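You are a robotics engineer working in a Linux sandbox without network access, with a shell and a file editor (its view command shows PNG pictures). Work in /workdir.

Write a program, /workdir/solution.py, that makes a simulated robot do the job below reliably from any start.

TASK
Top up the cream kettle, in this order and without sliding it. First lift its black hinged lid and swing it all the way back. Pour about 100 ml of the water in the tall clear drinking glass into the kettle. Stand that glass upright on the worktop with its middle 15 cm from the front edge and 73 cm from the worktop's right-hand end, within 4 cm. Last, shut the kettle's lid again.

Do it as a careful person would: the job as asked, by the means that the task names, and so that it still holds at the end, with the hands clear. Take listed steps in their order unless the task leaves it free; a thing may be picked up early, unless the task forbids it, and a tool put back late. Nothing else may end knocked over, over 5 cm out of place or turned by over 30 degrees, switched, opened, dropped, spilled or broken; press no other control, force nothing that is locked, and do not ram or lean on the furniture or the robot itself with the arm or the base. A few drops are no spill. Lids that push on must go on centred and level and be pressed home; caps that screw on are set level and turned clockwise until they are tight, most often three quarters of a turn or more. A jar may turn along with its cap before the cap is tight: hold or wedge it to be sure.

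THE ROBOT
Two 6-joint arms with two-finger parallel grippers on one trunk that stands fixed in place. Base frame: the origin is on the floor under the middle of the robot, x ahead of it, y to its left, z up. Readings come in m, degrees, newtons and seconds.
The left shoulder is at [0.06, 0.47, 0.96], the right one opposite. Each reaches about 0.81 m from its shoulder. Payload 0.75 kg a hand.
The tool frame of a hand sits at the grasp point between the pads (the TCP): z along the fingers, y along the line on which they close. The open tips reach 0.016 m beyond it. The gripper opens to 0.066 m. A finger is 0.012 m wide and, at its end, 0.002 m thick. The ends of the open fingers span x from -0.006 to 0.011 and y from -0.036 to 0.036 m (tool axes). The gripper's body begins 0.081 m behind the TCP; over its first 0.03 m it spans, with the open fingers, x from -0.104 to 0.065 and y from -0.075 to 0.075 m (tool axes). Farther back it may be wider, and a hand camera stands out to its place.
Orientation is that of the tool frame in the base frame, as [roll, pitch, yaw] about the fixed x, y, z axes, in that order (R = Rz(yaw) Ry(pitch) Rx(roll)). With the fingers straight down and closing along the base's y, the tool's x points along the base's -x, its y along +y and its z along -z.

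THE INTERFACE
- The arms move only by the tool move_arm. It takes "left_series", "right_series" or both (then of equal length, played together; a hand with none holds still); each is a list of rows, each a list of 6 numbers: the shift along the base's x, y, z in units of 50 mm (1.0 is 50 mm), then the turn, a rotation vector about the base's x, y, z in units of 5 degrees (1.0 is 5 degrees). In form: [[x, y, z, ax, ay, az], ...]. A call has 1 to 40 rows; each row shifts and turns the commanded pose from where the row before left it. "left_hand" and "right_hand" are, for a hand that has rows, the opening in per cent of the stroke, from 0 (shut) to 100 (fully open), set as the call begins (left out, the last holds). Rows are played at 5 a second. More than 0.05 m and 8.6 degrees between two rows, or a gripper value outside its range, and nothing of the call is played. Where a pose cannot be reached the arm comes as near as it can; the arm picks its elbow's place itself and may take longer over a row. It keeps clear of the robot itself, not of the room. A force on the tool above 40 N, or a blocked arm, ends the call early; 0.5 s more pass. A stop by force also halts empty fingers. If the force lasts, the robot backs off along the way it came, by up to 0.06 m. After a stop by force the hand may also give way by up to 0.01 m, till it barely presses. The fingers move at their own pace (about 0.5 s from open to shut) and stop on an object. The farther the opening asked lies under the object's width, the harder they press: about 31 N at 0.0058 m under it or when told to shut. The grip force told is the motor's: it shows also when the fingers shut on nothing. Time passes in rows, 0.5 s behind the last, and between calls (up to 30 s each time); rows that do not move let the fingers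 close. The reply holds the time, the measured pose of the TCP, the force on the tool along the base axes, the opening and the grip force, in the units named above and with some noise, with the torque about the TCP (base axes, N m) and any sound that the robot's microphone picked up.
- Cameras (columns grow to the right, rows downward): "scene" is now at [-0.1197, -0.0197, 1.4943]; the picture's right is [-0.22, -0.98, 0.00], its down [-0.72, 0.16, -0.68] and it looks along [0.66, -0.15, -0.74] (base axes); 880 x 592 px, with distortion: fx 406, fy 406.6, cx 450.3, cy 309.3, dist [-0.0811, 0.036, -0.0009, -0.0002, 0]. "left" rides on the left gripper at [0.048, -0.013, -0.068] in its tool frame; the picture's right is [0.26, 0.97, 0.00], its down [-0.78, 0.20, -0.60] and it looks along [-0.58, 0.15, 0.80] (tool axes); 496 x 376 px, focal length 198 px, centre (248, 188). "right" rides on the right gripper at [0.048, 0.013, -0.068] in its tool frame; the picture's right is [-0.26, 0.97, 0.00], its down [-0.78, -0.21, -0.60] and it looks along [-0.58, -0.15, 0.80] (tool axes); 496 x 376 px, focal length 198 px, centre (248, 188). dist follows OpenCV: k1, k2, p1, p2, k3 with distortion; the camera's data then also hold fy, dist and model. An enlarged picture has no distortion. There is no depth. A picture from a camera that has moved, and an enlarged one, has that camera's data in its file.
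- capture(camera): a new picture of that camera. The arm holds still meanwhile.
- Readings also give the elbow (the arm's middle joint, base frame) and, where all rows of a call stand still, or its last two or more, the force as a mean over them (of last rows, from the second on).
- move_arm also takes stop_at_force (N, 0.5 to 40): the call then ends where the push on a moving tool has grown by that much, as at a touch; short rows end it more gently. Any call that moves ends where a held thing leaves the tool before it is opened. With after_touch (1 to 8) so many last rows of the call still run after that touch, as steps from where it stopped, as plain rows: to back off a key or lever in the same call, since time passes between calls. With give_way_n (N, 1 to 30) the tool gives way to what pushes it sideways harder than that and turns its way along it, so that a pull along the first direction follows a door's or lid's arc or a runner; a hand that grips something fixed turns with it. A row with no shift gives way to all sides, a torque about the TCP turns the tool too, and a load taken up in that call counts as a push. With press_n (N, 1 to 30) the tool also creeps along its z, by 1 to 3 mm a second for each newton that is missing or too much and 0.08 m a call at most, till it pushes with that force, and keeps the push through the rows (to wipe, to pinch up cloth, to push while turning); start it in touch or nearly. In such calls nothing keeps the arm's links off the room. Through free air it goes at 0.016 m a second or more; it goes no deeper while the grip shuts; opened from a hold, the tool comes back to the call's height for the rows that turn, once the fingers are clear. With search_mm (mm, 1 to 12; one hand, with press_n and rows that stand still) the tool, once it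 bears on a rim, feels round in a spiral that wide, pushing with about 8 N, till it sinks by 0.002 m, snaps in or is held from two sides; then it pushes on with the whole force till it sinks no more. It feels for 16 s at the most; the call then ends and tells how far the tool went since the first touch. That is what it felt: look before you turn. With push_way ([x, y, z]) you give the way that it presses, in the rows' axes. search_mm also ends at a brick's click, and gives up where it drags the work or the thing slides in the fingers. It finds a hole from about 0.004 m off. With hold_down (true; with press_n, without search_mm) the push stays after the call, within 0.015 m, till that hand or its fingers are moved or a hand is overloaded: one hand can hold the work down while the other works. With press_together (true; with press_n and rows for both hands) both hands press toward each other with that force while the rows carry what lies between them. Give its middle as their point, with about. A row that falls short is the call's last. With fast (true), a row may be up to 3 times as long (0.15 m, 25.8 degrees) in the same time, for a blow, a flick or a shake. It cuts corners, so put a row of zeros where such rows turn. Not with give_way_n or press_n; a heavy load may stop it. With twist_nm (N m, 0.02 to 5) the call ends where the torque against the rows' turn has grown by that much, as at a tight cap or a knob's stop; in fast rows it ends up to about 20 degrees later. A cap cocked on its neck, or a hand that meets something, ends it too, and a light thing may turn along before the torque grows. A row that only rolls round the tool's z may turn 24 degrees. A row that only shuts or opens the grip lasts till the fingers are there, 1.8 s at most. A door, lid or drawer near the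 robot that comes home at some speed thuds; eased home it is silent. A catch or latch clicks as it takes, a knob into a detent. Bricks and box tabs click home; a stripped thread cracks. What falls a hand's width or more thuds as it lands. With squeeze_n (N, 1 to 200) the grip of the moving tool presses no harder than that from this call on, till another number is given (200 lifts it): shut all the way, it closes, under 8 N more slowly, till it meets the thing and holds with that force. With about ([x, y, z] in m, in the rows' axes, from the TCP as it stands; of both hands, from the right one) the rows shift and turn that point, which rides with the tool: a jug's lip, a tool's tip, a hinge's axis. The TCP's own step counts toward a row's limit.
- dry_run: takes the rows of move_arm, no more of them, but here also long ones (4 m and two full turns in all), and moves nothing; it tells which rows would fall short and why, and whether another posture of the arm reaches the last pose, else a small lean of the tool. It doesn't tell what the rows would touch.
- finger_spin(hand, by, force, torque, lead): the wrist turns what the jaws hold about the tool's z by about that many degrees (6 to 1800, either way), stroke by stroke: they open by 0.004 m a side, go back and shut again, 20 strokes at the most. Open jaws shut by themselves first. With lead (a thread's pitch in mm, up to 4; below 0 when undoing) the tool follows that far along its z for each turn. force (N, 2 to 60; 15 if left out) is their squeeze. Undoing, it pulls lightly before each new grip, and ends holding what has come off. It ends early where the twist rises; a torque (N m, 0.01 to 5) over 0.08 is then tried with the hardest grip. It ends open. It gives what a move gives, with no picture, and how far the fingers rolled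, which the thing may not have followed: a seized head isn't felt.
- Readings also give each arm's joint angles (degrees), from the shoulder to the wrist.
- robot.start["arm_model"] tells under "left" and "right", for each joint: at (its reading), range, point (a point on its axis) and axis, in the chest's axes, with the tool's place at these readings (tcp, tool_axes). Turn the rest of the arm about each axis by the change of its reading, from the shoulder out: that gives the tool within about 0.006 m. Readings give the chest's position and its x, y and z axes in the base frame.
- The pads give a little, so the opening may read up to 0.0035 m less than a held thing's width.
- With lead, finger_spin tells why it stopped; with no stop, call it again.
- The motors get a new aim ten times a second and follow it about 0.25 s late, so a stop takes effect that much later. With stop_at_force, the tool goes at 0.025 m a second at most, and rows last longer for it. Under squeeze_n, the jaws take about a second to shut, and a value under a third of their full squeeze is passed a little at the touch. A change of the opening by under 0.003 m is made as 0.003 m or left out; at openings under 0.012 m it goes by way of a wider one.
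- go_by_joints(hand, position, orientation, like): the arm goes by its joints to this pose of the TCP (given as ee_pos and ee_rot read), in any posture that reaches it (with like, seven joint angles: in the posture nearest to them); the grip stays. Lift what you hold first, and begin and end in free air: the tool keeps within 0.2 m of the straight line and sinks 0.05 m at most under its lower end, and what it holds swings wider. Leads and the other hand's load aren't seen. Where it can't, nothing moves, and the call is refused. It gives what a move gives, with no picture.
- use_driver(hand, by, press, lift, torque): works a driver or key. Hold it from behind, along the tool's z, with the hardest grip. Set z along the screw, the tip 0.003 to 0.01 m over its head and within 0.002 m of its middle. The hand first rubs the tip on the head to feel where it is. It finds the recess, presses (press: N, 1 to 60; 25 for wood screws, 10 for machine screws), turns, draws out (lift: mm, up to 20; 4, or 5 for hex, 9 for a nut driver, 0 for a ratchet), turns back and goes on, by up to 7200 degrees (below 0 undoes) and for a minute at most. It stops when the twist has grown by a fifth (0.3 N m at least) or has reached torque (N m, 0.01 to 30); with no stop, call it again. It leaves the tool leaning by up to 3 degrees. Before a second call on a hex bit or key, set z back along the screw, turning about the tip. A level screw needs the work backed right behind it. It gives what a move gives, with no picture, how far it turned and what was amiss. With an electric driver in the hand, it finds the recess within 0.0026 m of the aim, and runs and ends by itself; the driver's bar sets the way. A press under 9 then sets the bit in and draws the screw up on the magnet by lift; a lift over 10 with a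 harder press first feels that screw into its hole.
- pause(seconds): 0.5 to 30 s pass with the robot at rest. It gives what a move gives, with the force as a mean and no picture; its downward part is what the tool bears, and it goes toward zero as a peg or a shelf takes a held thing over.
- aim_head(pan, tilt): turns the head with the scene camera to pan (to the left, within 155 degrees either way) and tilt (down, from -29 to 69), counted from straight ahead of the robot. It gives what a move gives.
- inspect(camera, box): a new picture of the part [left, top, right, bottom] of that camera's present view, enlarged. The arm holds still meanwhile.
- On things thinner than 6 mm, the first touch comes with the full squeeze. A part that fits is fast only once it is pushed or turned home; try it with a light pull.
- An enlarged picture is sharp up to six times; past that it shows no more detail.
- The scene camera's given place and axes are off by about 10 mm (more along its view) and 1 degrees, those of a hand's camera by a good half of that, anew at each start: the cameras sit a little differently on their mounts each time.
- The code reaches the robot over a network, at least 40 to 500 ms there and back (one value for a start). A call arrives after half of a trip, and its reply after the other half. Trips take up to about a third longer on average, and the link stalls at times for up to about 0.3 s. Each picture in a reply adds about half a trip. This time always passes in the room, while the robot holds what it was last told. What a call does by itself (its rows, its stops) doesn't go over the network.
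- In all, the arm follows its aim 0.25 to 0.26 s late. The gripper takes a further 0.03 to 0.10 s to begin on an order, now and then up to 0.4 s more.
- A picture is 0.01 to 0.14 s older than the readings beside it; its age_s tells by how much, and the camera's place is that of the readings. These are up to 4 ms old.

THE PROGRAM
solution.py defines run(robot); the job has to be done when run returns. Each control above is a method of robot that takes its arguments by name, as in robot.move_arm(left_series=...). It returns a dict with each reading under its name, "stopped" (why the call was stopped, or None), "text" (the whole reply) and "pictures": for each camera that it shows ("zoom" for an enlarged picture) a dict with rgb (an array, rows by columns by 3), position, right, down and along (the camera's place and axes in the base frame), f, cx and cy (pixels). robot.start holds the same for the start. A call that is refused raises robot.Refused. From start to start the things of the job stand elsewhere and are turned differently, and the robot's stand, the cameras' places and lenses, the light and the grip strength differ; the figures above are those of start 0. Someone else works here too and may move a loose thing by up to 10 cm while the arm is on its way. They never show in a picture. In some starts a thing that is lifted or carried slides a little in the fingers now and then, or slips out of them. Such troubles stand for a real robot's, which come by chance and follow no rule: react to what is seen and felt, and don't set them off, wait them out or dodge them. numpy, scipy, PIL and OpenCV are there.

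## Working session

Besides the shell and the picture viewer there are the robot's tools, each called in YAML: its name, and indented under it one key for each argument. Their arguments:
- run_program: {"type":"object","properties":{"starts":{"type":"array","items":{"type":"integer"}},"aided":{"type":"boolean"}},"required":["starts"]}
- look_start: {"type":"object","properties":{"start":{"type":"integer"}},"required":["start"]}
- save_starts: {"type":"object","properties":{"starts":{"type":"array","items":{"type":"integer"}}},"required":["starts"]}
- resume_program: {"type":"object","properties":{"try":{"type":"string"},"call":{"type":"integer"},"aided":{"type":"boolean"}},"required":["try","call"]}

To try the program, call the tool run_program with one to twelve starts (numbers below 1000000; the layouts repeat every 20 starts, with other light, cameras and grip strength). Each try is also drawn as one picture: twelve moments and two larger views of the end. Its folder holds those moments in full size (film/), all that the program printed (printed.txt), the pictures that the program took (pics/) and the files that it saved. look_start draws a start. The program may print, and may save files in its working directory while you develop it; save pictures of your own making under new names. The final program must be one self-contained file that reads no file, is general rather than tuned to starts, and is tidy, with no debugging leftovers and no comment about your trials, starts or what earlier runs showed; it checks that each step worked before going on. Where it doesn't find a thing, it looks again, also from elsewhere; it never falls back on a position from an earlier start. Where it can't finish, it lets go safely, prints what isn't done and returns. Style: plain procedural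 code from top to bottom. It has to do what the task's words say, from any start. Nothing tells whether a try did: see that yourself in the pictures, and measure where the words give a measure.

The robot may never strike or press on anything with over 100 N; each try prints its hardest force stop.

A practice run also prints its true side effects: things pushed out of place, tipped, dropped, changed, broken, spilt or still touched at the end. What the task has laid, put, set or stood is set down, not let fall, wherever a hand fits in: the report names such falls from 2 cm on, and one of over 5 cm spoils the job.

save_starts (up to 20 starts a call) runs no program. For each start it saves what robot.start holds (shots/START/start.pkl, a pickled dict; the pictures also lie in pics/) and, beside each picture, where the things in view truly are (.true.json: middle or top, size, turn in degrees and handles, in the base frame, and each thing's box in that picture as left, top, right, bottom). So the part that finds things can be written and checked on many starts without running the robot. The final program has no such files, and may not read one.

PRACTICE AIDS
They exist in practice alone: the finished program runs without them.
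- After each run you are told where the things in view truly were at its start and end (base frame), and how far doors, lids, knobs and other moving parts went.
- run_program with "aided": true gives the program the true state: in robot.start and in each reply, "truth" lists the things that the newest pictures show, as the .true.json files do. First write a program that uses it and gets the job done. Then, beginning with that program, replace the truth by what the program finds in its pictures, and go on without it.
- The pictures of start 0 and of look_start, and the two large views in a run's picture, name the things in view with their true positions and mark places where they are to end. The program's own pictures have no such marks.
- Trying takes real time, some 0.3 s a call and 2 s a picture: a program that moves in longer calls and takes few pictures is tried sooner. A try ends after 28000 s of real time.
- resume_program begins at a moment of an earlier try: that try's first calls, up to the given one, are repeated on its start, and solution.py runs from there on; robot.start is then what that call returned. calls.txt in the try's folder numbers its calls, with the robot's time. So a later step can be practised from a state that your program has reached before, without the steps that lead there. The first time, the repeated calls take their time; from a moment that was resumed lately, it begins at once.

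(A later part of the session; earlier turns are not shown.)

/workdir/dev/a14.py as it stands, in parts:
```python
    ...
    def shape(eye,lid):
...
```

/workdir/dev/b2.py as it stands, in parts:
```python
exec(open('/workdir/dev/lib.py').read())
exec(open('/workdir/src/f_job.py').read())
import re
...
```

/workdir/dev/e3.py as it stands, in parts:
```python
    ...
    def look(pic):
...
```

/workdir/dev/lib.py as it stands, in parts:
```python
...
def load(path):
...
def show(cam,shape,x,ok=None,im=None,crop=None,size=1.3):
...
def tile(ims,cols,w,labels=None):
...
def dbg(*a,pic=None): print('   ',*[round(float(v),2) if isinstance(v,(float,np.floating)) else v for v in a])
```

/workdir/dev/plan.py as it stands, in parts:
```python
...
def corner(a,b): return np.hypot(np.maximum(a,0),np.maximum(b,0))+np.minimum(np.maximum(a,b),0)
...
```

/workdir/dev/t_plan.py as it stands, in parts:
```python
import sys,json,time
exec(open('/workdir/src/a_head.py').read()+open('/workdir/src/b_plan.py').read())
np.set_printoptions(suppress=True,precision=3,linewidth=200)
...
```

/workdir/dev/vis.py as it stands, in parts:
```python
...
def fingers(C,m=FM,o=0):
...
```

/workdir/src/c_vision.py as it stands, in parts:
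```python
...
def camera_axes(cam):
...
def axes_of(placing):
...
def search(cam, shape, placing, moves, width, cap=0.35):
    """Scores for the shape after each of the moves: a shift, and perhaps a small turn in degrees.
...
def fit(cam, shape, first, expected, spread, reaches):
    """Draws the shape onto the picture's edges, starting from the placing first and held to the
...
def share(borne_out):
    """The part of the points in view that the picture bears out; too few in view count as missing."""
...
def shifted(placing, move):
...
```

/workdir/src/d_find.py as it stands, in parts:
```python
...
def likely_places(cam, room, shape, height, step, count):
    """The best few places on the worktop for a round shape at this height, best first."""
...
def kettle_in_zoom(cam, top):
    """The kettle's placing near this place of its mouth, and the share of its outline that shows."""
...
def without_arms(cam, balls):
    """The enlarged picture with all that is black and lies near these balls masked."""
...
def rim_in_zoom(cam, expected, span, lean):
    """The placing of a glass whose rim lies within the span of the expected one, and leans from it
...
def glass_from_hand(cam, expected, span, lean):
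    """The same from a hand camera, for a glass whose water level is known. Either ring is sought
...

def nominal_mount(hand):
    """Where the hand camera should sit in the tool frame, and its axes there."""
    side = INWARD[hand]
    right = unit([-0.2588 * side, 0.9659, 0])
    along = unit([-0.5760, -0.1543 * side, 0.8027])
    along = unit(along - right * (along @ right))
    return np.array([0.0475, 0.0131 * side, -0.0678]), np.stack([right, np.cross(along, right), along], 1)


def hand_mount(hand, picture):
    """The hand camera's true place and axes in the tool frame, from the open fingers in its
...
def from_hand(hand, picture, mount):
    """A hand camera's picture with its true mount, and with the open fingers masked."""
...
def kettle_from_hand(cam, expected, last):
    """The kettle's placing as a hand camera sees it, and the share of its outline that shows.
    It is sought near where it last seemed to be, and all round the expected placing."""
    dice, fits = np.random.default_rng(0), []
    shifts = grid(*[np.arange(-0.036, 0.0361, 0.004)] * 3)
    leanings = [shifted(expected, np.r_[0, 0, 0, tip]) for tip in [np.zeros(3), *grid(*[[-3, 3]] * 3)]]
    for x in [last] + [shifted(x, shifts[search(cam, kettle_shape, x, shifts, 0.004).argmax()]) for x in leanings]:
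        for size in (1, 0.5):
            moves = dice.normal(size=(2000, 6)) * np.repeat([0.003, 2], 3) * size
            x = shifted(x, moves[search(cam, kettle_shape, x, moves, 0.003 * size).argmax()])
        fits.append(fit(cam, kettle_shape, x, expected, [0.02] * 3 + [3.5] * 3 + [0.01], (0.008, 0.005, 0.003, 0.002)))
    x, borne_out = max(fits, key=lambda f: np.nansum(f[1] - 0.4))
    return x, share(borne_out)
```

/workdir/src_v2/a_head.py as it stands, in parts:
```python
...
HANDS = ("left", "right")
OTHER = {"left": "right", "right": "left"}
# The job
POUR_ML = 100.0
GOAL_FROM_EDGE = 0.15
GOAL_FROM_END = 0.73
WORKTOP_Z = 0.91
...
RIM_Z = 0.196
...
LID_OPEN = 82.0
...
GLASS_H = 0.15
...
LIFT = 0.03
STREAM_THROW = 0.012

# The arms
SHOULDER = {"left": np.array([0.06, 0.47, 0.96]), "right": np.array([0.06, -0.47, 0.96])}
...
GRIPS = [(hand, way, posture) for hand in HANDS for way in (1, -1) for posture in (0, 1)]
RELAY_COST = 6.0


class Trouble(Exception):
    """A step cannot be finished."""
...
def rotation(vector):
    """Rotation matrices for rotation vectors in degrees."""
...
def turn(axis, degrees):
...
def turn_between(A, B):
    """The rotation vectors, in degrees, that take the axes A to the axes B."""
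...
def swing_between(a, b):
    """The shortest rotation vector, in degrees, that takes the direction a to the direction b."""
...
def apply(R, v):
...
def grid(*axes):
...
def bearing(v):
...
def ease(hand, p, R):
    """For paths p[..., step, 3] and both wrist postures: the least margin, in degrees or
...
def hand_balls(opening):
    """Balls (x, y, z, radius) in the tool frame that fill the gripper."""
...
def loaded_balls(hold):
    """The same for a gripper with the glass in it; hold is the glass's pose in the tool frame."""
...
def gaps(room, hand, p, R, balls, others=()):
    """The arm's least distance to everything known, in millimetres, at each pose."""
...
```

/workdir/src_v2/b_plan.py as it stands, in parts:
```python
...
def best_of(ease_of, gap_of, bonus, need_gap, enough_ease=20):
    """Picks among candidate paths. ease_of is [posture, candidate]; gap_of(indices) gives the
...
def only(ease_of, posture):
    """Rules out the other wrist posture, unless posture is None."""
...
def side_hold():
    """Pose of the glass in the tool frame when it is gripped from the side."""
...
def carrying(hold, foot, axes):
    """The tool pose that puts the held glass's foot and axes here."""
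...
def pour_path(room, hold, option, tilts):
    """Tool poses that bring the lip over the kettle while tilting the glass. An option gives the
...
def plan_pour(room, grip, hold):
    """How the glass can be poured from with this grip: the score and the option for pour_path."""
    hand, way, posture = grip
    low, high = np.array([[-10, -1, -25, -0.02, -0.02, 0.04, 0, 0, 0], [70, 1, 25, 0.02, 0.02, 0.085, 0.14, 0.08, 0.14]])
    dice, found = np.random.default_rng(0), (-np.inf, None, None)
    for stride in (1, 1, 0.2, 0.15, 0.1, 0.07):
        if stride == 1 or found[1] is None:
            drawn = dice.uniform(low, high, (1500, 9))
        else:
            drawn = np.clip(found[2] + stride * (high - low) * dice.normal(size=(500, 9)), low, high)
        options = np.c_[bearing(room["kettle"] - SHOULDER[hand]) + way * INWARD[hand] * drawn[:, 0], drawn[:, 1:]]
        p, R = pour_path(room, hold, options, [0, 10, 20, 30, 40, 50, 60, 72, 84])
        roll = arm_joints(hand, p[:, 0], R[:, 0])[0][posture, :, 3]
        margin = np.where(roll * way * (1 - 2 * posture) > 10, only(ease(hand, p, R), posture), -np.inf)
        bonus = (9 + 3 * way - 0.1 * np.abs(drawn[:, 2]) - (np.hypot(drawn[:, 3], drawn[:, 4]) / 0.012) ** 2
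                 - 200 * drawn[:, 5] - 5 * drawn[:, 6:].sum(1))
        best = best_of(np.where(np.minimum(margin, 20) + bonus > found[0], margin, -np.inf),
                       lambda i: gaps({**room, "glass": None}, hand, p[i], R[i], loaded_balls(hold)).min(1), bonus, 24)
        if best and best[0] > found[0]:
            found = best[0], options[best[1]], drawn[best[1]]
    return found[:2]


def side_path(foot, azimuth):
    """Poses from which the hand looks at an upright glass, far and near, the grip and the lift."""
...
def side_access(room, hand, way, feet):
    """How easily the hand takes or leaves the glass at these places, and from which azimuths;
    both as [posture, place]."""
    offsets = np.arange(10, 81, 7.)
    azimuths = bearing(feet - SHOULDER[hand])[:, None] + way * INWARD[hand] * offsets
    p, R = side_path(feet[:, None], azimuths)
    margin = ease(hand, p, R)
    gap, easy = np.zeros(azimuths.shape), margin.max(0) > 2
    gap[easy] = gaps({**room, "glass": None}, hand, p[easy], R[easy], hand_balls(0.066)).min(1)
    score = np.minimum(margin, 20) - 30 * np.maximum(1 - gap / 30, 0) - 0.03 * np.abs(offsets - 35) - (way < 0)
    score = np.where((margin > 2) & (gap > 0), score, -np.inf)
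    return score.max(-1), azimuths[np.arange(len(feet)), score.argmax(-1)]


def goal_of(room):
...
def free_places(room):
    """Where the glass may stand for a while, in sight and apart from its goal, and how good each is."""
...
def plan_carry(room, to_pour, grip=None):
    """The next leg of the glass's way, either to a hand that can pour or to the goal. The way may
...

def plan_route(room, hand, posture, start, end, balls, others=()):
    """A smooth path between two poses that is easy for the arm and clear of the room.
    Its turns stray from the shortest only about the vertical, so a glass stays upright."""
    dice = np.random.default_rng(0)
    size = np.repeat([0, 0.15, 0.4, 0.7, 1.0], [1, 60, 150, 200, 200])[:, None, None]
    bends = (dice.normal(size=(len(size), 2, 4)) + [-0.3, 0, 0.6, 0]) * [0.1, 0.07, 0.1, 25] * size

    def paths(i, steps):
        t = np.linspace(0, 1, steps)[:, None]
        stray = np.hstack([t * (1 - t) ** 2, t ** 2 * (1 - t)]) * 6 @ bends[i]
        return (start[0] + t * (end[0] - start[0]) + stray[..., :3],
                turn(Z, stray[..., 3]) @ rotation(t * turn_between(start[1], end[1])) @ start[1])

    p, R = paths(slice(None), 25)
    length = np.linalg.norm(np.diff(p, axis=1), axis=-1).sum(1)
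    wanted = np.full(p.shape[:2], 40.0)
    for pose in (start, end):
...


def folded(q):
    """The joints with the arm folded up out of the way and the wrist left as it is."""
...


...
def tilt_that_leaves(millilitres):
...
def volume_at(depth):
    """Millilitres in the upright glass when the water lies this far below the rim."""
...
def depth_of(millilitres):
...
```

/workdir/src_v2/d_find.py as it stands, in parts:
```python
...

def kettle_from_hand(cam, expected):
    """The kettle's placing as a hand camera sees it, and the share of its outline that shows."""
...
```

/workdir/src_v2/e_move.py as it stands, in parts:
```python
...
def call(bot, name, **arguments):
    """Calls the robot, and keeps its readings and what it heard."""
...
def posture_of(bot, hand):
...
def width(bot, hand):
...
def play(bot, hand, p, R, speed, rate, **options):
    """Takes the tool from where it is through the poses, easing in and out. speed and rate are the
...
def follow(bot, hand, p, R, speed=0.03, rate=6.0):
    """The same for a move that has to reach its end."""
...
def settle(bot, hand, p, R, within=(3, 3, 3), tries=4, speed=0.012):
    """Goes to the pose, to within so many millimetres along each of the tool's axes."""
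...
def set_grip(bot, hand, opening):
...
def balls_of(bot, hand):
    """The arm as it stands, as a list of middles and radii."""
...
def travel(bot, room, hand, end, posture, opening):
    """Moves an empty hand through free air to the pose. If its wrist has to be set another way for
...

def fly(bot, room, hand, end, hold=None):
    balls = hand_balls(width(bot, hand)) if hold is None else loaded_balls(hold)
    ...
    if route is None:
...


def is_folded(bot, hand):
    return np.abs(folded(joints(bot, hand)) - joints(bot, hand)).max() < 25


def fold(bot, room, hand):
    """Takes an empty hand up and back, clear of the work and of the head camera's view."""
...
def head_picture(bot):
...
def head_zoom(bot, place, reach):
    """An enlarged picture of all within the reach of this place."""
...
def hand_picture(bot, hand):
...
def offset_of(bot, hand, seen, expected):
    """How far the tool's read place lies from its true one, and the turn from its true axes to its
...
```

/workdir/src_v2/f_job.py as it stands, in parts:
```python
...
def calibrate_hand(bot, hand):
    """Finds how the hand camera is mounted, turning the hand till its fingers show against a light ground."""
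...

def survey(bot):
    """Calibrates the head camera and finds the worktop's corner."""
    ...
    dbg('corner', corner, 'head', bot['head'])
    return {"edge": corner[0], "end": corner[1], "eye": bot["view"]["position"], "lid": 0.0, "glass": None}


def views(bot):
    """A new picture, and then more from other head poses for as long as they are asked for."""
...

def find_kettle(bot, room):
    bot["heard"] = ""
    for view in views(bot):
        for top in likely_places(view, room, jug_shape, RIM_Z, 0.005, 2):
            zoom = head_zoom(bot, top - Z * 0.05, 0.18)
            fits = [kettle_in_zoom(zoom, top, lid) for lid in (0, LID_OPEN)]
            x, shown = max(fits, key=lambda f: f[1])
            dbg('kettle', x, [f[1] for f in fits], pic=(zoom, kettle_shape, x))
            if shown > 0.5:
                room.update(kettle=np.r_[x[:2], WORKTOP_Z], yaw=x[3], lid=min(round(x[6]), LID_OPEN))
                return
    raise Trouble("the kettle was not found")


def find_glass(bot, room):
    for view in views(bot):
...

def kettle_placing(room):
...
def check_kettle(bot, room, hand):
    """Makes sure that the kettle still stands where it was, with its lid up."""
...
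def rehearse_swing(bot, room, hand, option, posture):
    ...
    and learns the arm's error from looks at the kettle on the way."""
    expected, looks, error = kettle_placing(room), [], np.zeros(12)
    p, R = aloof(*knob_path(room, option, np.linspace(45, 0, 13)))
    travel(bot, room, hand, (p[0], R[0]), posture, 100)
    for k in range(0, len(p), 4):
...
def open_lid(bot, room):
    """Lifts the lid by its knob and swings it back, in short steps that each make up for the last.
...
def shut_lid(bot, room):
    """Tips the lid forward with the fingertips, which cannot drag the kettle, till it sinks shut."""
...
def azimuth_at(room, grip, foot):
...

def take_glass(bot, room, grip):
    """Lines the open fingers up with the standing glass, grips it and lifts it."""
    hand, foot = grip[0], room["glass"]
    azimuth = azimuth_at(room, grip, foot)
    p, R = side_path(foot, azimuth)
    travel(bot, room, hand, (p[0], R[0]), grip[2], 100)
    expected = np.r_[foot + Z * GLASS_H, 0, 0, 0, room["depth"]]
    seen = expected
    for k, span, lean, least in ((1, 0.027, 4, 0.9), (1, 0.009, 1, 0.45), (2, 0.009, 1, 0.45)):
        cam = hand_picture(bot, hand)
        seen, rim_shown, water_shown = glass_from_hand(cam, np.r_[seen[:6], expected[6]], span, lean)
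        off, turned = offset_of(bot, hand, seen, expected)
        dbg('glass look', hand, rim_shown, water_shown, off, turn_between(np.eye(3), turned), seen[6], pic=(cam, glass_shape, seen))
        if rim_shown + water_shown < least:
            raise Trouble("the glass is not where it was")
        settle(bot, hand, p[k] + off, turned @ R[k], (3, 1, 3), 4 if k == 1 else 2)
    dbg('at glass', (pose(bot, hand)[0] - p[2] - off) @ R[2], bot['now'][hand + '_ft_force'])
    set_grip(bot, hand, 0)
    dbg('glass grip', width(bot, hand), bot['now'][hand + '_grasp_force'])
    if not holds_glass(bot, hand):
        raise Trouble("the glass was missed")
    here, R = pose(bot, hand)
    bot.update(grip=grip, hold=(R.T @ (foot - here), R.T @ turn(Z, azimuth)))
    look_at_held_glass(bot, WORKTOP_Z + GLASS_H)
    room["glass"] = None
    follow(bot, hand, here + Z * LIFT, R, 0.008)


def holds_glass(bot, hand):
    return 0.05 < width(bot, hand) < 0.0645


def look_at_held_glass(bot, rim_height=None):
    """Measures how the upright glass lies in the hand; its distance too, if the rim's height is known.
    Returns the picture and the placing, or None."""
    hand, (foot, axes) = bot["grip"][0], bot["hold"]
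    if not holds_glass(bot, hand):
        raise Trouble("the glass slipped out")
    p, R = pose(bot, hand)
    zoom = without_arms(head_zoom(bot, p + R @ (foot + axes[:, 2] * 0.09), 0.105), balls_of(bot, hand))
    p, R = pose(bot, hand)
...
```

View /workdir/pics/z.png

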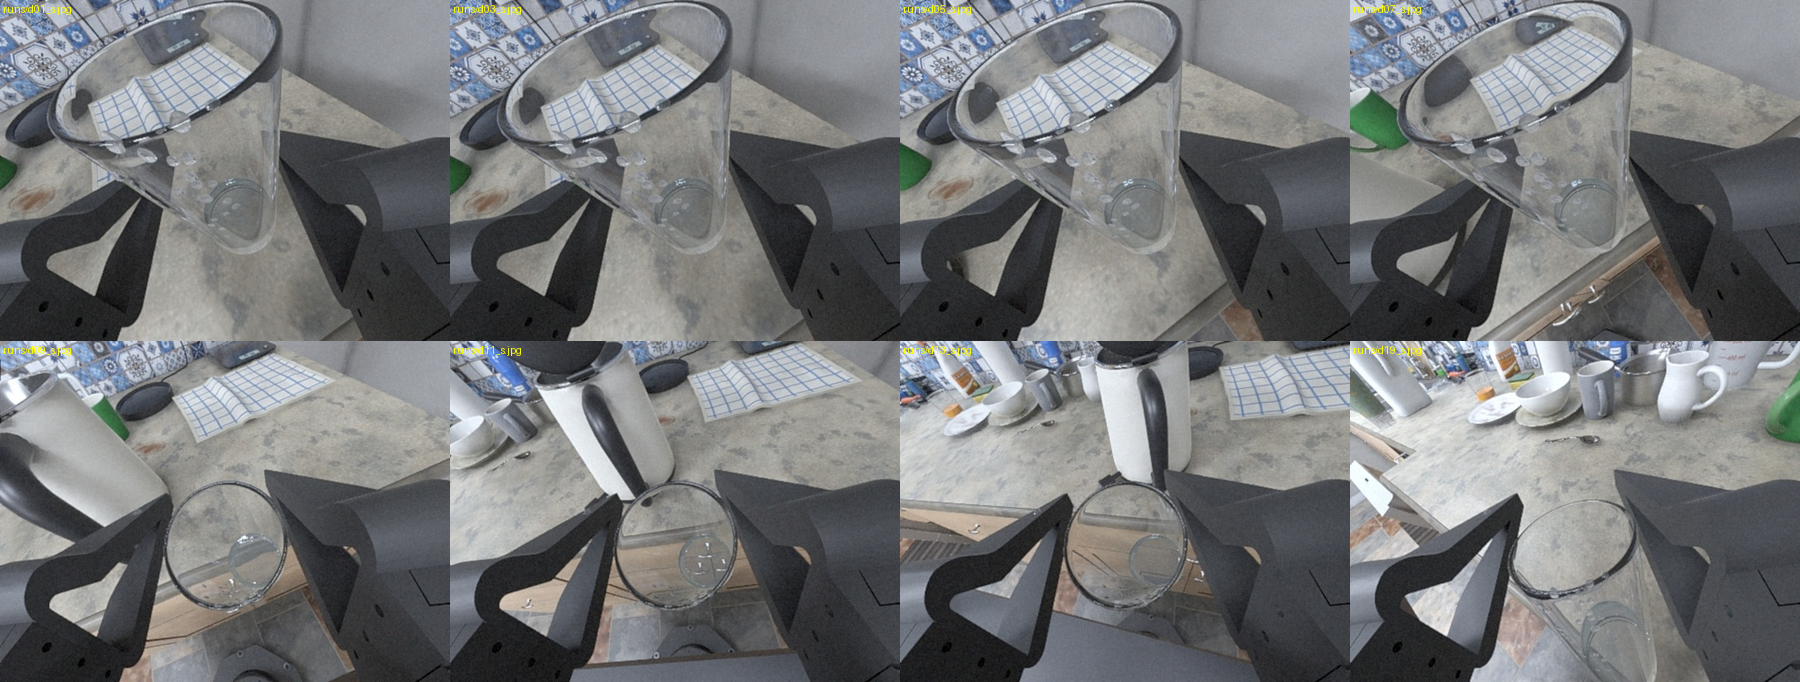

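```bash
cd /workdir && grep mount runs/020_start83/log.txt; python3 - <<'EOF'
s=open('/workdir/src/d_find.py').read()
new='''def glass_in_fingers(cam, expected, tcp, closing):
    """The same for a held glass, which may have slid down or swung about the line between the pads.
    Returns its placing and the share of its two rings that shows."""
    axis, fits = axes_of(expected)[:, 2], []
    slips = grid(np.arange(-0.01, 0.0101, 0.002), np.arange(-0.004, 0.004, 0.002), np.arange(-33, 34, 3))
    for slide in np.arange(-0.008, 0.065, 0.008):
        x = shifted(expected, -axis * slide)
        tips = slips[:, 2:] * closing
        moves = np.c_[tcp - x[:3] + apply(rotation(tips), x[:3] - tcp + slips[:, :2] @ [np.cross(closing, axis), axis]), tips]
        scores = search(cam, glass_shape, x, moves, 0.0015, 0.25) - np.abs(slips[:, 2]) / 8
        fits.append((scores.max(), shifted(x, moves[scores.argmax()])))
    x = max(fits, key=lambda f: f[0])[1]
    x, borne_out = fit(cam, glass_shape, x, x, [0.003] * 3 + [1, 2, 2, 0.002], (0.003, 0.002, 0.001))
    return x, share(borne_out)


def nominal_mount('''
s=s.replace('def nominal_mount(',new,1)
open('/workdir/src/d_find.py','w').write(s)
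EOF
cat > dev/h1.py <<'EOF'
exec(open('dev/lib.py').read())
hand='right'
st=sorted(glob.glob('runs/020_start83/pics/*right.png')); print(st[:2])
mount=hand_mount(hand,load('shots/3/pics/000_right.png')) if 0 else None
c=pickle.load(open('runs/020_start83/d37.pkl','rb'))[0]
raw=[load(f) for f in st]; raw=min(raw,key=lambda r:np.abs(r['rgb'].astype(int)-c['rgb']).mean())
place,axes=nominal_mount(hand); R=camera_axes(raw)@axes.T; tcp=raw['position']-R@place
mount=(R.T@(c['position']-tcp),R.T@camera_axes(c)); print(mount[0]-place)
ims=[]
for f in sorted(glob.glob('runs/021_start83/d*.pkl')):
    pic=pickle.load(open(f,'rb'))[0]; cam=from_hand(hand,pic,mount)
    R=camera_axes(pic)@axes.T; tcp=pic['position']-R@place
    h=side_hold(); A=R@h[1]; rim=tcp+R@h[0]+A[:,2]*GLASS_H
    exp=np.r_[rim,0,swing_between(Z,A[:,2])[:2],.1155]
    t=time.time(); x,s=glass_in_fingers(cam,exp,tcp,R[:,1])
    print(f[-7:-4],(A.T@(x[:3]-rim)*1000).round(1),(A.T@swing_between(A[:,2],axes_of(x)[:,2])).round(1),x[6].round(4),round(s,2),round(time.time()-t,1))
    ims.append(show(cam,glass_shape,x,fit(cam,glass_shape,x,x,[1e-5]*7,(.001,))[1],size=1.8))
tile(ims[::2],5,360)
EOF
python3 dev/h1.py
```

```text
[6] mount left [(([ 0.0039, -0.005 , -0.0022]), 0.99)]
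[6] mount right [(([ 0.0062,  0.0058, -0.0102]), 0.99)]
['runs/020_start83/pics/000_right.png', 'runs/020_start83/pics/015_right.png']
[ 0.0062  0.0058 -0.0102]
d01 [-0.6 -0.7 -2. ] [0.2 0.5 0. ] 0.116 0.64 0.1
d02 [-0.7 -0.7 -2. ] [0. 0. 0.] 0.1159 0.63 0.1
d03 [-0.6 -0.7 -2. ] [ 0.4  0.7 -0. ] 0.1157 0.6 0.1
d04 [-0.6 -0.7 -2. ] [0. 0. 0.] 0.1158 0.61 0.1
d05 [-0.5 -0.6 -1.9] [-0.1  0.3 -0. ] 0.116 0.61 0.1
d06 [ 5.4 -0.2 -9.1] [ 0.3  2.9 -0. ] 0.1157 0.34 0.1
d07 [ 4.8  0.2 -8.2] [ 0.   2.6 -0. ] 0.1156 0.43 0.1
d08 [-0.6 -0.7 -1.7] [ 0.1  0.6 -0. ] 0.1159 0.59 0.1
d09 [ -8.8   0.4 -69.9] [  0.  -12.2  -0. ] 0.1154 0.24 0.1
d10 [ -8.4   0.1 -69.7] [ -0.3 -12.    0. ] 0.1154 0.23 0.1
d11 [  6.8   0.7 -68.4] [-0.5 29.7  0. ] 0.1158 0.22 0.1
d12 [ -2.5  -0.4 -49.4] [-0.2 17.9  0. ] 0.1156 0.25 0.1
d13 [  7.1  -0.1 -69.6] [ 0.3 20.4 -0. ] 0.1152 0.28 0.1
d14 [ -8.4   1.  -69. ] [-0.6 -8.8  0. ] 0.1157 0.3 0.1
d15 [-10.    0.7 -67.3] [-0.4 -9.1 -0. ] 0.1155 0.29 0.1
d16 [ -7.9   0.4 -69.6] [-0.  -9.4 -0. ] 0.1156 0.3 0.1
d17 [ -9.7   0.3 -67.6] [ 0.4 -9.2 -0. ] 0.1156 0.33 0.1
d18 [-10.3   0.4 -68.1] [-0.6 -3.2 -0. ] 0.1154 0.34 0.1
d19 [ 22.8   0.3 -22.5] [ 0.1 33.5  0. ] 0.1152 0.29 0.1
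```

View /workdir/pics/z.png

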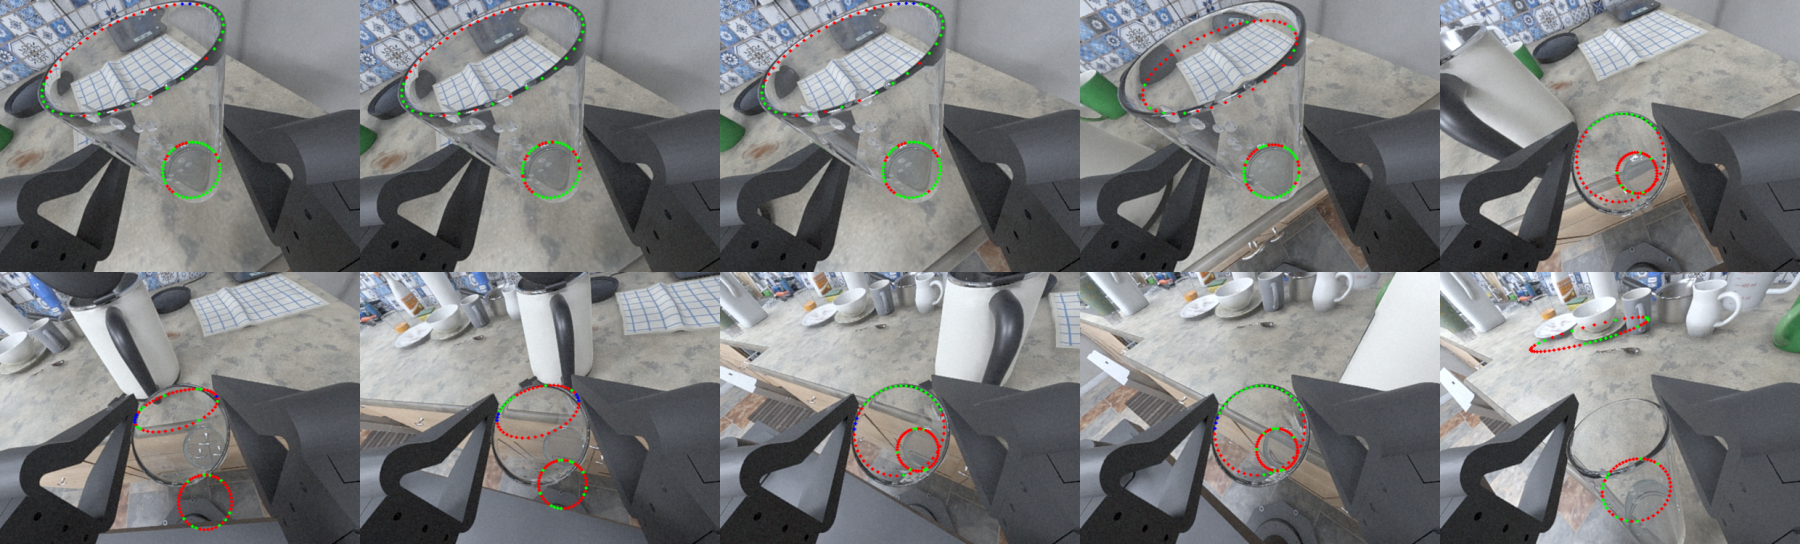

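```bash
cd /workdir && python3 - <<'EOF'
s=open('/workdir/src/d_find.py').read()
old=s[s.index('def glass_in_fingers('):s.index('def nominal_mount(')]
new='''def glass_in_fingers(cam, last):
    """The same for a held glass, which may have slid down and swung since it was last seen."""
    fits = []
    for slide, span, lean in ((0, 0.003, 0.5), (0.008, 0.012, 3), (0.032, 0.015, 6), (0.06, 0.018, 14)):
        fits.append(glass_from_hand(cam, shifted(last, -axes_of(last)[:, 2] * slide), span, lean))
        if sum(fits[-1][1:]) > 1.05:
            break
    return max(fits, key=lambda f: f[1] + f[2])


'''
s=s.replace(old,new)
open('/workdir/src/d_find.py','w').write(s)
s=open('dev/h1.py').read()
s=s.replace("x,s=glass_in_fingers(cam,exp,tcp,R[:,1])","x,s,s2=glass_in_fingers(cam,exp)").replace("round(s,2)","round(s,2),round(s2,2)")
open('dev/h1.py','w').write(s)
EOF
python3 dev/h1.py
```

```text
['runs/020_start83/pics/000_right.png', 'runs/020_start83/pics/015_right.png']
[ 0.0062  0.0058 -0.0102]
d01 [-1.1 -0.7 -1.1] [0.4 0.2 0. ] 0.1163 0.55 0.77 0.2
d02 [-0.7 -0.7 -1.8] [0. 0. 0.] 0.1161 0.52 0.73 0.1
d03 [-0.7 -0.7 -1.9] [ 0.3  0.6 -0. ] 0.1162 0.52 0.73 0.1
d04 [-0.7 -0.7 -1.8] [0. 0. 0.] 0.1159 0.55 0.71 0.1
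d05 [-1.5 -0.3 -1.4] [ 0.2 -0.1  0. ] 0.116 0.51 0.75 0.1
d06 [-0.8 -0.8 -1.9] [0. 0. 0.] 0.1158 0.56 0.62 0.1
d07 [-0.9 -0.7 -1.2] [-0.1  0.2 -0. ] 0.1161 0.59 0.65 0.1
d08 [-0.7 -0.7 -1.7] [ 0.   0.5 -0. ] 0.1162 0.55 0.62 0.1
d09 [-14.9  -0.2 -62.8] [-3.6 -9.9 -0. ] 0.1154 0.83 0.46 1.6
d10 [-14.8   0.4 -63. ] [ -4.9 -11.1  -0. ] 0.1152 0.67 0.54 1.6
d11 [-14.7  -1.  -62.5] [ 4.2 -9.5 -0. ] 0.1155 0.64 0.17 1.5
d12 [-16.2   0.9 -62.3] [ -4.9 -11.4   0. ] 0.1155 0.4 0.56 1.5
d13 [ 12.2 -14.1 -51.6] [1.8 3.3 0. ] 0.1159 0.18 0.65 1.4
d14 [-14.9  -0.7 -62.7] [ -1.8 -10.    0. ] 0.1156 0.68 0.35 1.5
d15 [-15.6  -0.3 -62.3] [ -4.3 -11.    0. ] 0.1155 0.69 0.56 0.9
d16 [-15.   -0.7 -63.3] [ -0.7 -12.    0. ] 0.1155 0.76 0.23 1.5
d17 [-15.1  -0.3 -62.6] [ -4.4 -11.   -0. ] 0.1155 0.75 0.69 1.5
d18 [-13.8   0.7 -63.2] [-3.8 -0.7 -0. ] 0.1153 0.63 0.4 1.6
d19 [-14.   -0.  -61.8] [-2.8 22.1 -0. ] 0.1159 0.74 0.44 1.6
```

```bash
cd /workdir && python3 - <<'EOF'
def sub(f,a,b,new):
    s=open(f).read(); i=s.index(a); j=s.index(b,i) if b else len(s); open(f,'w').write(s[:i]+new+s[j:])
def rep(f,a,b):
    s=open(f).read(); assert a in s,(f,a); open(f,'w').write(s.replace(a,b))
A,B,E,F='src/a_head.py','src/b_plan.py','src/e_move.py','src/f_job.py'
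rep(A,'POUR_ML = 100.0\n','POUR_ML = 100.0\nENOUGH_ML = 85.0\n')
rep(A,'STREAM_THROW = 0.012\n','STREAM_THROW = 0.012\nPOUR_LAG = 1.1  # degrees of tilt that the water needs to get over the lip\n')
rep(A,'RELAY_COST = 6.0\n','RELAY_COST = 6.0\n\nDICE = np.random.default_rng(0)\n')
rep(B,'''    dice, found = np.random.default_rng(0), (-np.inf, None, None)
''','''    found = (-np.inf, None, None)
''')
rep(B,'dice.uniform','DICE.uniform'); rep(B,'(high - low) * dice.normal','(high - low) * DICE.normal')
rep('src/d_find.py','    dice, fits = np.random.default_rng(0), []\n    shifts = grid(*[np.arange(-0.036, 0.0361, 0.004)] * 3)','    shifts, fits = grid(*[np.arange(-0.036, 0.0361, 0.004)] * 3), []')
rep('src/d_find.py','dice.normal','DICE.normal')
sub(B,'def plan_route(','def folded(','''def plan_route(room, hand, posture, start, end, balls, others=(), foot=None):
    """A smooth path between two poses that is easy for the arm and clear of the room. Its turns
    stray from the shortest only about the vertical, so a glass stays upright. Given the place of
    that glass's foot in the tool frame, the path keeps it low over the worktop where it can."""
    def paths(bends, steps):
        t = np.linspace(0, 1, steps)[:, None]
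        stray = np.hstack([9 * t * (1 - t) ** 3, 15 * (t * (1 - t)) ** 2, 9 * t ** 3 * (1 - t)]) @ bends
        return (start[0] + t * (end[0] - start[0]) + stray[..., :3],
                turn(Z, stray[..., 3]) @ rotation(t * turn_between(start[1], end[1])) @ start[1])

    found = (-np.inf, np.zeros((3, 4)))
    for stride in (0, 0.3, 1, 0.6, 0.3, 0.15, 0.08):
        stride = stride if np.isfinite(found[0]) or not stride else DICE.uniform(0.1, 1, (300, 1, 1))
        drawn = DICE.normal(size=(300, 3, 4)) * [0.07, 0.05, 0.07, 18] * (DICE.random((300, 1, 4)) < 0.6)
        bends = np.unique(found[1] + stride * drawn, axis=0)
        p, R = paths(bends, 25)
        steps = np.linalg.norm(np.diff(p, axis=1), axis=-1)
        wanted = np.full(p.shape[:2], 40.0)
        for pose in (start, end):
            there = gaps(room, hand, *pose, balls, others)
            wanted = np.minimum(wanted, there + 250 * np.linalg.norm(p - pose[0], axis=-1))
        bonus = -15 * steps.sum(1) - 0.02 * np.abs(bends[:, :, 3]).sum(1)
        if foot is not None:
            feet = (p + R @ foot)[:, 1:]
            exposed = np.maximum(feet[..., 2] - WORKTOP_Z - LIFT, 2 * (room["edge"] + 0.04 - feet[..., 0]))
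            bonus -= 30 * (steps * np.clip(exposed / 0.04, 0, 1)).sum(1)
        margin = only(ease(hand, p[:, 1:], R[:, 1:]), posture)
        best = best_of(np.where(np.minimum(margin, 20) + bonus > found[0], margin, -np.inf),
                       lambda i: (gaps(room, hand, p[i], R[i], balls, others) - wanted[i]).min(1) + 25, bonus, 25)
        if best and best[0] > found[0]:
            found = best[0], bends[best[1]]
    if not np.isfinite(found[0]):
        raise Trouble(f"the {hand} arm has no clear way")
    return paths(found[1], 60)


''')
sub(E,'def fly(','def is_folded(','''def fly(bot, room, hand, end):
    p, R = plan_route(room, hand, posture_of(bot, hand), pose(bot, hand), end, hand_balls(width(bot, hand)),
                      balls_of(bot, OTHER[hand]))
    follow(bot, hand, p[1:], R[1:])


''')
rep(F,'''    expected, looks, error = kettle_placing(room), [], np.zeros(12)
''','''    expected, looks, error = kettle_placing(room), [], np.zeros(12)
    seen = expected
''')
rep(F,'kettle_from_hand(cam, expected)','kettle_from_hand(cam, expected, seen)')
sub(F,'def find_kettle(','def find_glass(','''def find_kettle(bot, room):
    bot["heard"] = ""
    for view in views(bot):
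        for top in likely_places(view, room, jug_shape, RIM_Z, 0.005, 2):
            zoom = head_zoom(bot, top - Z * 0.05, 0.18)
            x, shown = kettle_in_zoom(zoom, top)
            dbg('kettle', x, shown, pic=(zoom, kettle_shape, x))
            if shown > 0.55:
                room.update(kettle=np.r_[x[:2], WORKTOP_Z], yaw=x[3], lid=min(round(x[6]), LID_OPEN))
                return
    raise Trouble("the kettle was not found")


''')
sub(F,'def take_glass(',None,'''def take_glass(bot, room, grip):
    """Lines the open fingers up with the standing glass, grips it and lifts it."""
    hand, foot = grip[0], room["glass"]
    azimuth = azimuth_at(room, grip, foot)
    p, R = side_path(foot, azimuth)
    travel(bot, room, hand, (p[0], R[0]), grip[2], 100)
    expected = np.r_[foot + Z * GLASS_H, 0, 0, 0, room["depth"]]
    seen = expected
    for k, span, lean, least in ((1, 0.027, 4, 0.85), (1, 0.009, 1, 0.5), (2, 0.009, 1, 0.5)):
        cam = hand_picture(bot, hand)
        seen, rim_shown, water_shown = glass_from_hand(cam, np.r_[seen[:6], expected[6]], span, lean)
        off, turned = offset_of(bot, hand, seen, expected)
        dbg('glass look', hand, rim_shown, water_shown, off, turn_between(np.eye(3), turned), seen[6], pic=(cam, glass_shape, seen))
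        if rim_shown + water_shown < least:
            raise Trouble("the glass is not where it was")
        settle(bot, hand, p[k] + off, turned @ R[k], (3, 1, 3), 4 if k == 1 else 2)
    dbg('at glass', (pose(bot, hand)[0] - p[2] - off) @ R[2], bot['now'][hand + '_ft_force'])
    set_grip(bot, hand, 0)
    dbg('glass grip', width(bot, hand), bot['now'][hand + '_grasp_force'])
    if not holds_glass(bot, hand):
        raise Trouble("the glass was missed")
    here, R = pose(bot, hand)
    bot.update(grip=grip, seen=side_hold(), hold=side_hold())
    check_hold(bot, room)
    bot["hold"] = R.T @ (foot - here), R.T @ turn(Z, azimuth)
    look_at_held_glass(bot, WORKTOP_Z + GLASS_H)
    room["glass"] = None
    follow(bot, hand, here + Z * LIFT, R, 0.008)


def holds_glass(bot, hand):
    return 0.05 < width(bot, hand) < 0.0645


def glass_pose(bot, key="hold"):
    """The held glass's foot and axes. "hold" is how it lies in the tool frame once the head camera
    has made good the arm's error, "seen" how the hand's own camera sees it there."""
    p, R = pose(bot, bot["grip"][0])
    return p + R @ bot[key][0], R @ bot[key][1]


def held_placing(bot, key, depth):
    foot, axes = glass_pose(bot, key)
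    return np.r_[foot + axes[:, 2] * GLASS_H, 0, swing_between(Z, axes[:, 2])[:2], depth]


def move_hold(bot, key, old, new):
    """Moves the glass in the tool frame as from one placing to another."""
    (p, R), (foot, axes) = pose(bot, bot["grip"][0]), glass_pose(bot, key)
    swing = rotation(swing_between(axes_of(old)[:, 2], axes_of(new)[:, 2]))
    bot[key] = R.T @ (new[:3] + swing @ (foot - old[:3]) - p), R.T @ swing @ axes


def check_hold(bot, room):
    """Looks at the glass with the hand's camera and allows for a slide in the fingers.
    Returns how far its foot has slid since the last look."""
    hand, before = bot["grip"][0], bot["seen"][0]
    if not holds_glass(bot, hand):
        raise Trouble("the glass slipped out")
    cam = hand_picture(bot, hand)
    last = held_placing(bot, "seen", room["depth"])
    x, rim_shown, water_shown = glass_in_fingers(cam, last)
    dbg('in fingers', hand, rim_shown, water_shown, (x - last) * [1000, 1000, 1000, 1, 1, 1, 1000], width(bot, hand), pic=(cam, glass_shape, x))
    if rim_shown + water_shown > 0.9 and (np.abs(x - last)[:6] > [0.003] * 3 + [2] * 3).any():
        for key in ("seen", "hold"):
            move_hold(bot, key, last, x)
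    return np.linalg.norm(bot["seen"][0] - before)


def look_at_held_glass(bot, rim_height=None):
    """Measures with the head camera where the upright glass is; its distance too, if the rim's height is known."""
    hand, expected = bot["grip"][0], held_placing(bot, "hold", 0)
    zoom = without_arms(head_zoom(bot, expected[:3] - Z * 0.06, 0.105), balls_of(bot, hand))
    x, shown = rim_in_zoom(zoom, expected, 0.025, 2)
    if rim_height:
        sight = x[:3] - zoom["position"]
        x = np.r_[x[:3] + sight * (rim_height - x[2]) / sight[2], 0, 0, 0, 0]
    dbg('held', hand, (x - expected)[:3] * 1000, (x - expected)[4:6], shown, pic=(zoom, rim_shape, x))
    if shown > 0.5:
        move_hold(bot, "hold", expected, x)


def carry(bot, room, end):
    """Takes the glass slowly to where this tool pose has it, and checks the hold every few centimetres."""
    hand, (foot, axes) = bot["grip"][0], bot["hold"]
    p, R = plan_route(room, hand, posture_of(bot, hand), pose(bot, hand), end, loaded_balls(bot["hold"]),
                      balls_of(bot, OTHER[hand]), foot)
    gone = np.cumsum(np.linalg.norm(np.diff(p, axis=0), axis=1))
    legs = (gone / (gone[-1] + 1e-6) * np.ceil(gone[-1] / 0.1)).astype(int)
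    dbg('carry', (p + R @ foot - [room['edge'], 0, WORKTOP_Z])[::8].round(2).tolist())
    for leg in np.unique(legs):
        k = np.flatnonzero(legs == leg) + 1
        follow(bot, hand, *carrying(bot["hold"], p[k] + R[k] @ foot, R[k] @ axes), 0.015)
        if check_hold(bot, room) > 0.015:
            raise Trouble("the glass has slid in the fingers")
    look_at_held_glass(bot)


def put_glass(bot, room, foot):
    """Stands the glass on the worktop, lets go and takes the hand away."""
    hand = bot["grip"][0]
    axes = turn(Z, azimuth_at(room, bot["grip"], foot))
    carry(bot, room, carrying(bot["hold"], foot + Z * LIFT, axes))
    settle(bot, hand, *carrying(bot["hold"], foot + Z * 0.018, axes), tries=2)
    look_at_held_glass(bot)
    follow(bot, hand, *carrying(bot["hold"], foot + Z * 0.005, axes), 0.004)
    dbg('near', pose(bot, hand)[0] - carrying(bot["hold"], foot, axes)[0], bot['now'][hand + '_ft_force'])
    play(bot, hand, *carrying(bot["hold"], foot - Z * 0.014, axes), 0.003, 2.0, stop_at_force=7)
    dbg('down', pose(bot, hand)[0] - carrying(bot["hold"], foot, axes)[0], bot['now'][hand + '_ft_force'])
    room["glass"] = foot
    let_go(bot, hand)
    fold(bot, room, hand)


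def let_go(bot, hand):
    """Opens the hand and draws it straight back."""
    set_grip(bot, hand, 100)
    bot["grip"] = None
    here, R = pose(bot, hand)
    follow(bot, hand, here - turn(Z, bearing(R[:, 2]))[:, 0] * 0.06 + Z * 0.01, R, 0.01)


def poured(room):
    return room["full"] - volume_at(room["depth"])


def pour(bot, room):
    """Tilts the glass over the kettle till only so much can stay in it, and rights it again.
    After a pour that fell short, it aims for somewhat more."""
    hand = bot["grip"][0]
    score, option = plan_pour(room, bot["grip"], bot["hold"])
    if option is None:
        raise Trouble("the kettle cannot be reached with the glass")
    dbg('pour plan', score, option)
    carry(bot, room, [part[0] for part in pour_path(room, bot["hold"], option, [0])])
    check_kettle(bot, room, hand)
    tilt = tilt_that_leaves(room["full"] - POUR_ML - (POUR_ML - poured(room)) * room["pours"] / 2) + POUR_LAG
    brim = min(tilt_that_leaves(volume_at(room["depth"])), tilt) - 6
    try:
        follow(bot, hand, *pour_path(room, bot["hold"], option, np.linspace(0, brim, 20)), 0.02, 5.0)
        follow(bot, hand, *pour_path(room, bot["hold"], option, np.linspace(brim, tilt, 8)), 0.004, 1.0)
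        dbg('pouring', tilt, pic=(head_zoom(bot, room['kettle'] + Z * .2, .18), None, None))
        call(bot, "pause", seconds=2.0)
        dbg('tilt', tilt, 'reached', np.degrees(np.arccos(glass_pose(bot)[1][2, 2])), bot['heard'])
        room.update(pours=room["pours"] + 1, depth=depth_of(room["full"] - POUR_ML))
    finally:
        tilt = np.degrees(np.arccos(glass_pose(bot)[1][2, 2]))
        follow(bot, hand, *pour_path(room, bot["hold"], option, np.linspace(tilt, 0, 24)[1:]), 0.02, 5.0)
    check_hold(bot, room)


def next_step(bot, room):
    """Looks round and does what is due. Returns True once nothing is left to do."""
    find_kettle(bot, room)
    find_glass(bot, room)
    room.setdefault("full", volume_at(room["depth"]))
    to_pour = poured(room) < ENOUGH_ML and room["pours"] < 3
    dbg('STEP poured', poured(room), 'lid', room['lid'], 'to goal', room['glass'] - goal_of(room))
    if to_pour and not room["lid"]:
        open_lid(bot, room)
    elif to_pour and room["lid"] < LID_OPEN - 4:
        shut_lid(bot, room)
    elif to_pour or np.linalg.norm(room["glass"] - goal_of(room)) > 0.02:
        grip, foot = plan_carry(room, to_pour)
        take_glass(bot, room, grip)
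        if foot is None:
            pour(bot, room)
            _, foot = plan_carry(room, False, grip)
        put_glass(bot, room, foot)
    elif room["lid"]:
        shut_lid(bot, room)
    else:
        return True


def nearest_place(bot, room):
    """Where the held glass can soonest be stood."""
    (hand, way, posture), feet = bot["grip"], np.vstack([free_places(room)[0], room["stood"]])
    access = side_access(room, hand, way, feet)[0][posture]
    return feet[(0.003 * access - np.linalg.norm((feet - glass_pose(bot)[0])[:, :2], axis=1)).argmax()]


def clear_hands(bot, room):
    """After a step that broke off: stands a held glass down, and takes both hands out of the way."""
    if bot["grip"] and holds_glass(bot, bot["grip"][0]):
        check_hold(bot, room)
        put_glass(bot, room, nearest_place(bot, room))
    for hand in HANDS:
        if not is_folded(bot, hand):
            let_go(bot, hand)
            dbg('recover', pic=(head_picture(bot), None, None))
            here, R = pose(bot, hand)
            follow(bot, hand, here + Z * np.clip(WORKTOP_Z + 0.26 - here[2], 0.01, 0.16), R, 0.02)
            fold(bot, room, hand)


def left_undone(room):
    if "full" not in room:
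        return "nothing was done"
    placed = room["glass"] is not None and np.linalg.norm(room["glass"] - goal_of(room)) < 0.035
    faults = ((poured(room) < ENOUGH_ML, f"only {max(poured(room), 0):.0f} ml are poured"),
              (not placed, "the glass is not at its place"), (room["lid"], "the lid is not shut"))
    return "; ".join(text for wrong, text in faults if wrong)


def run(robot):
    bot = {"robot": robot, "now": robot.start, "heard": "", "head": np.zeros(6), "grip": None,
           "play": {hand: np.zeros(6) for hand in HANDS}}
    room = {"lid": 0.0, "glass": None, "pours": 0, "troubles": 0}
    for steps_left in range(20, -1, -1):
        try:
            if "mount" not in bot:
                survey(bot, room)
                bot["mount"] = {hand: calibrate_hand(bot, hand) for hand in HANDS}
            if "kettle" in room:
                clear_hands(bot, room)
            if not steps_left or room["troubles"] > 5 or next_step(bot, room):
                break
        except Trouble as trouble:
            dbg('TROUBLE', trouble, pic=(head_picture(bot), None, None))
            print(f"Trying again: {trouble}.")
            room["troubles"] += 1
            if room["troubles"] > 8:
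                break
    print(f"Not finished: {left_undone(room)}." if left_undone(room) else f"Done: {poured(room):.0f} ml poured.")
''')
rep(F,'def survey(bot):','def survey(bot, room):')
rep(F,'''    return {"edge": corner[0], "end": corner[1], "eye": bot["view"]["position"], "lid": 0.0, "glass": None}''','''    room.update(edge=corner[0], end=corner[1], eye=bot["view"]["position"])''')
rep(B,'0.03 * np.abs(offsets - 35)','0.03 * np.abs(offsets - (35, 60, 15)[room["troubles"] % 3])')
rep('dev/lib.py','lid=0)','lid=0,troubles=0)')
EOF
cat dev/t_chain.py; cat dev/b4.py
```

```text
from lib import *
for s in (range(20) if len(sys.argv)<2 else map(int,sys.argv[1:])):
    room={**true_room(s),'lid':82,'eye':np.array([-.12,-.02,1.49])}; room['stood']=room['glass']
    print(s,'kettle',(room['kettle']-[room['edge'],0,0])[:2].round(2),int(room['yaw']),'edge',round(room['edge'],2)); t=time.time()
    to_pour=True
    for _ in range(5):
        g,foot=plan_carry(room,to_pour)
        if foot is None:
            to_pour=False; g,foot=plan_carry(room,False,g)
        room['stood']=room['glass']=foot
        if np.linalg.norm(foot-goal_of(room))<.01: break
    print('    t',round(time.time()-t,1))
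exec(open('/workdir/dev/lib.py').read())
for s in range(20):
    room=true_room(s); hand,opt,post=choose_hand(room,plan_opening)
    ang=np.linspace(0,82,12); p,R=knob_path(room,opt,ang)
    P,r=arm_balls(hand,p,R,hand_balls(.021)); K=in_kettle(room,P)
    b=(to_body(K)-r)*1000; l=(to_lid(K,ang[:,None],False)-r)*1000
    print(s,hand,'yaw',room['yaw'],opt.round(3),'off hinge',round((opt[0]-room['yaw']+360)%180-90),'body',b.min(1).round().astype(int),'ball',b.min(0).argmin(),'lid',l.min().round(1), 'score',round(plan_opening(room,hand)[0],1))
```

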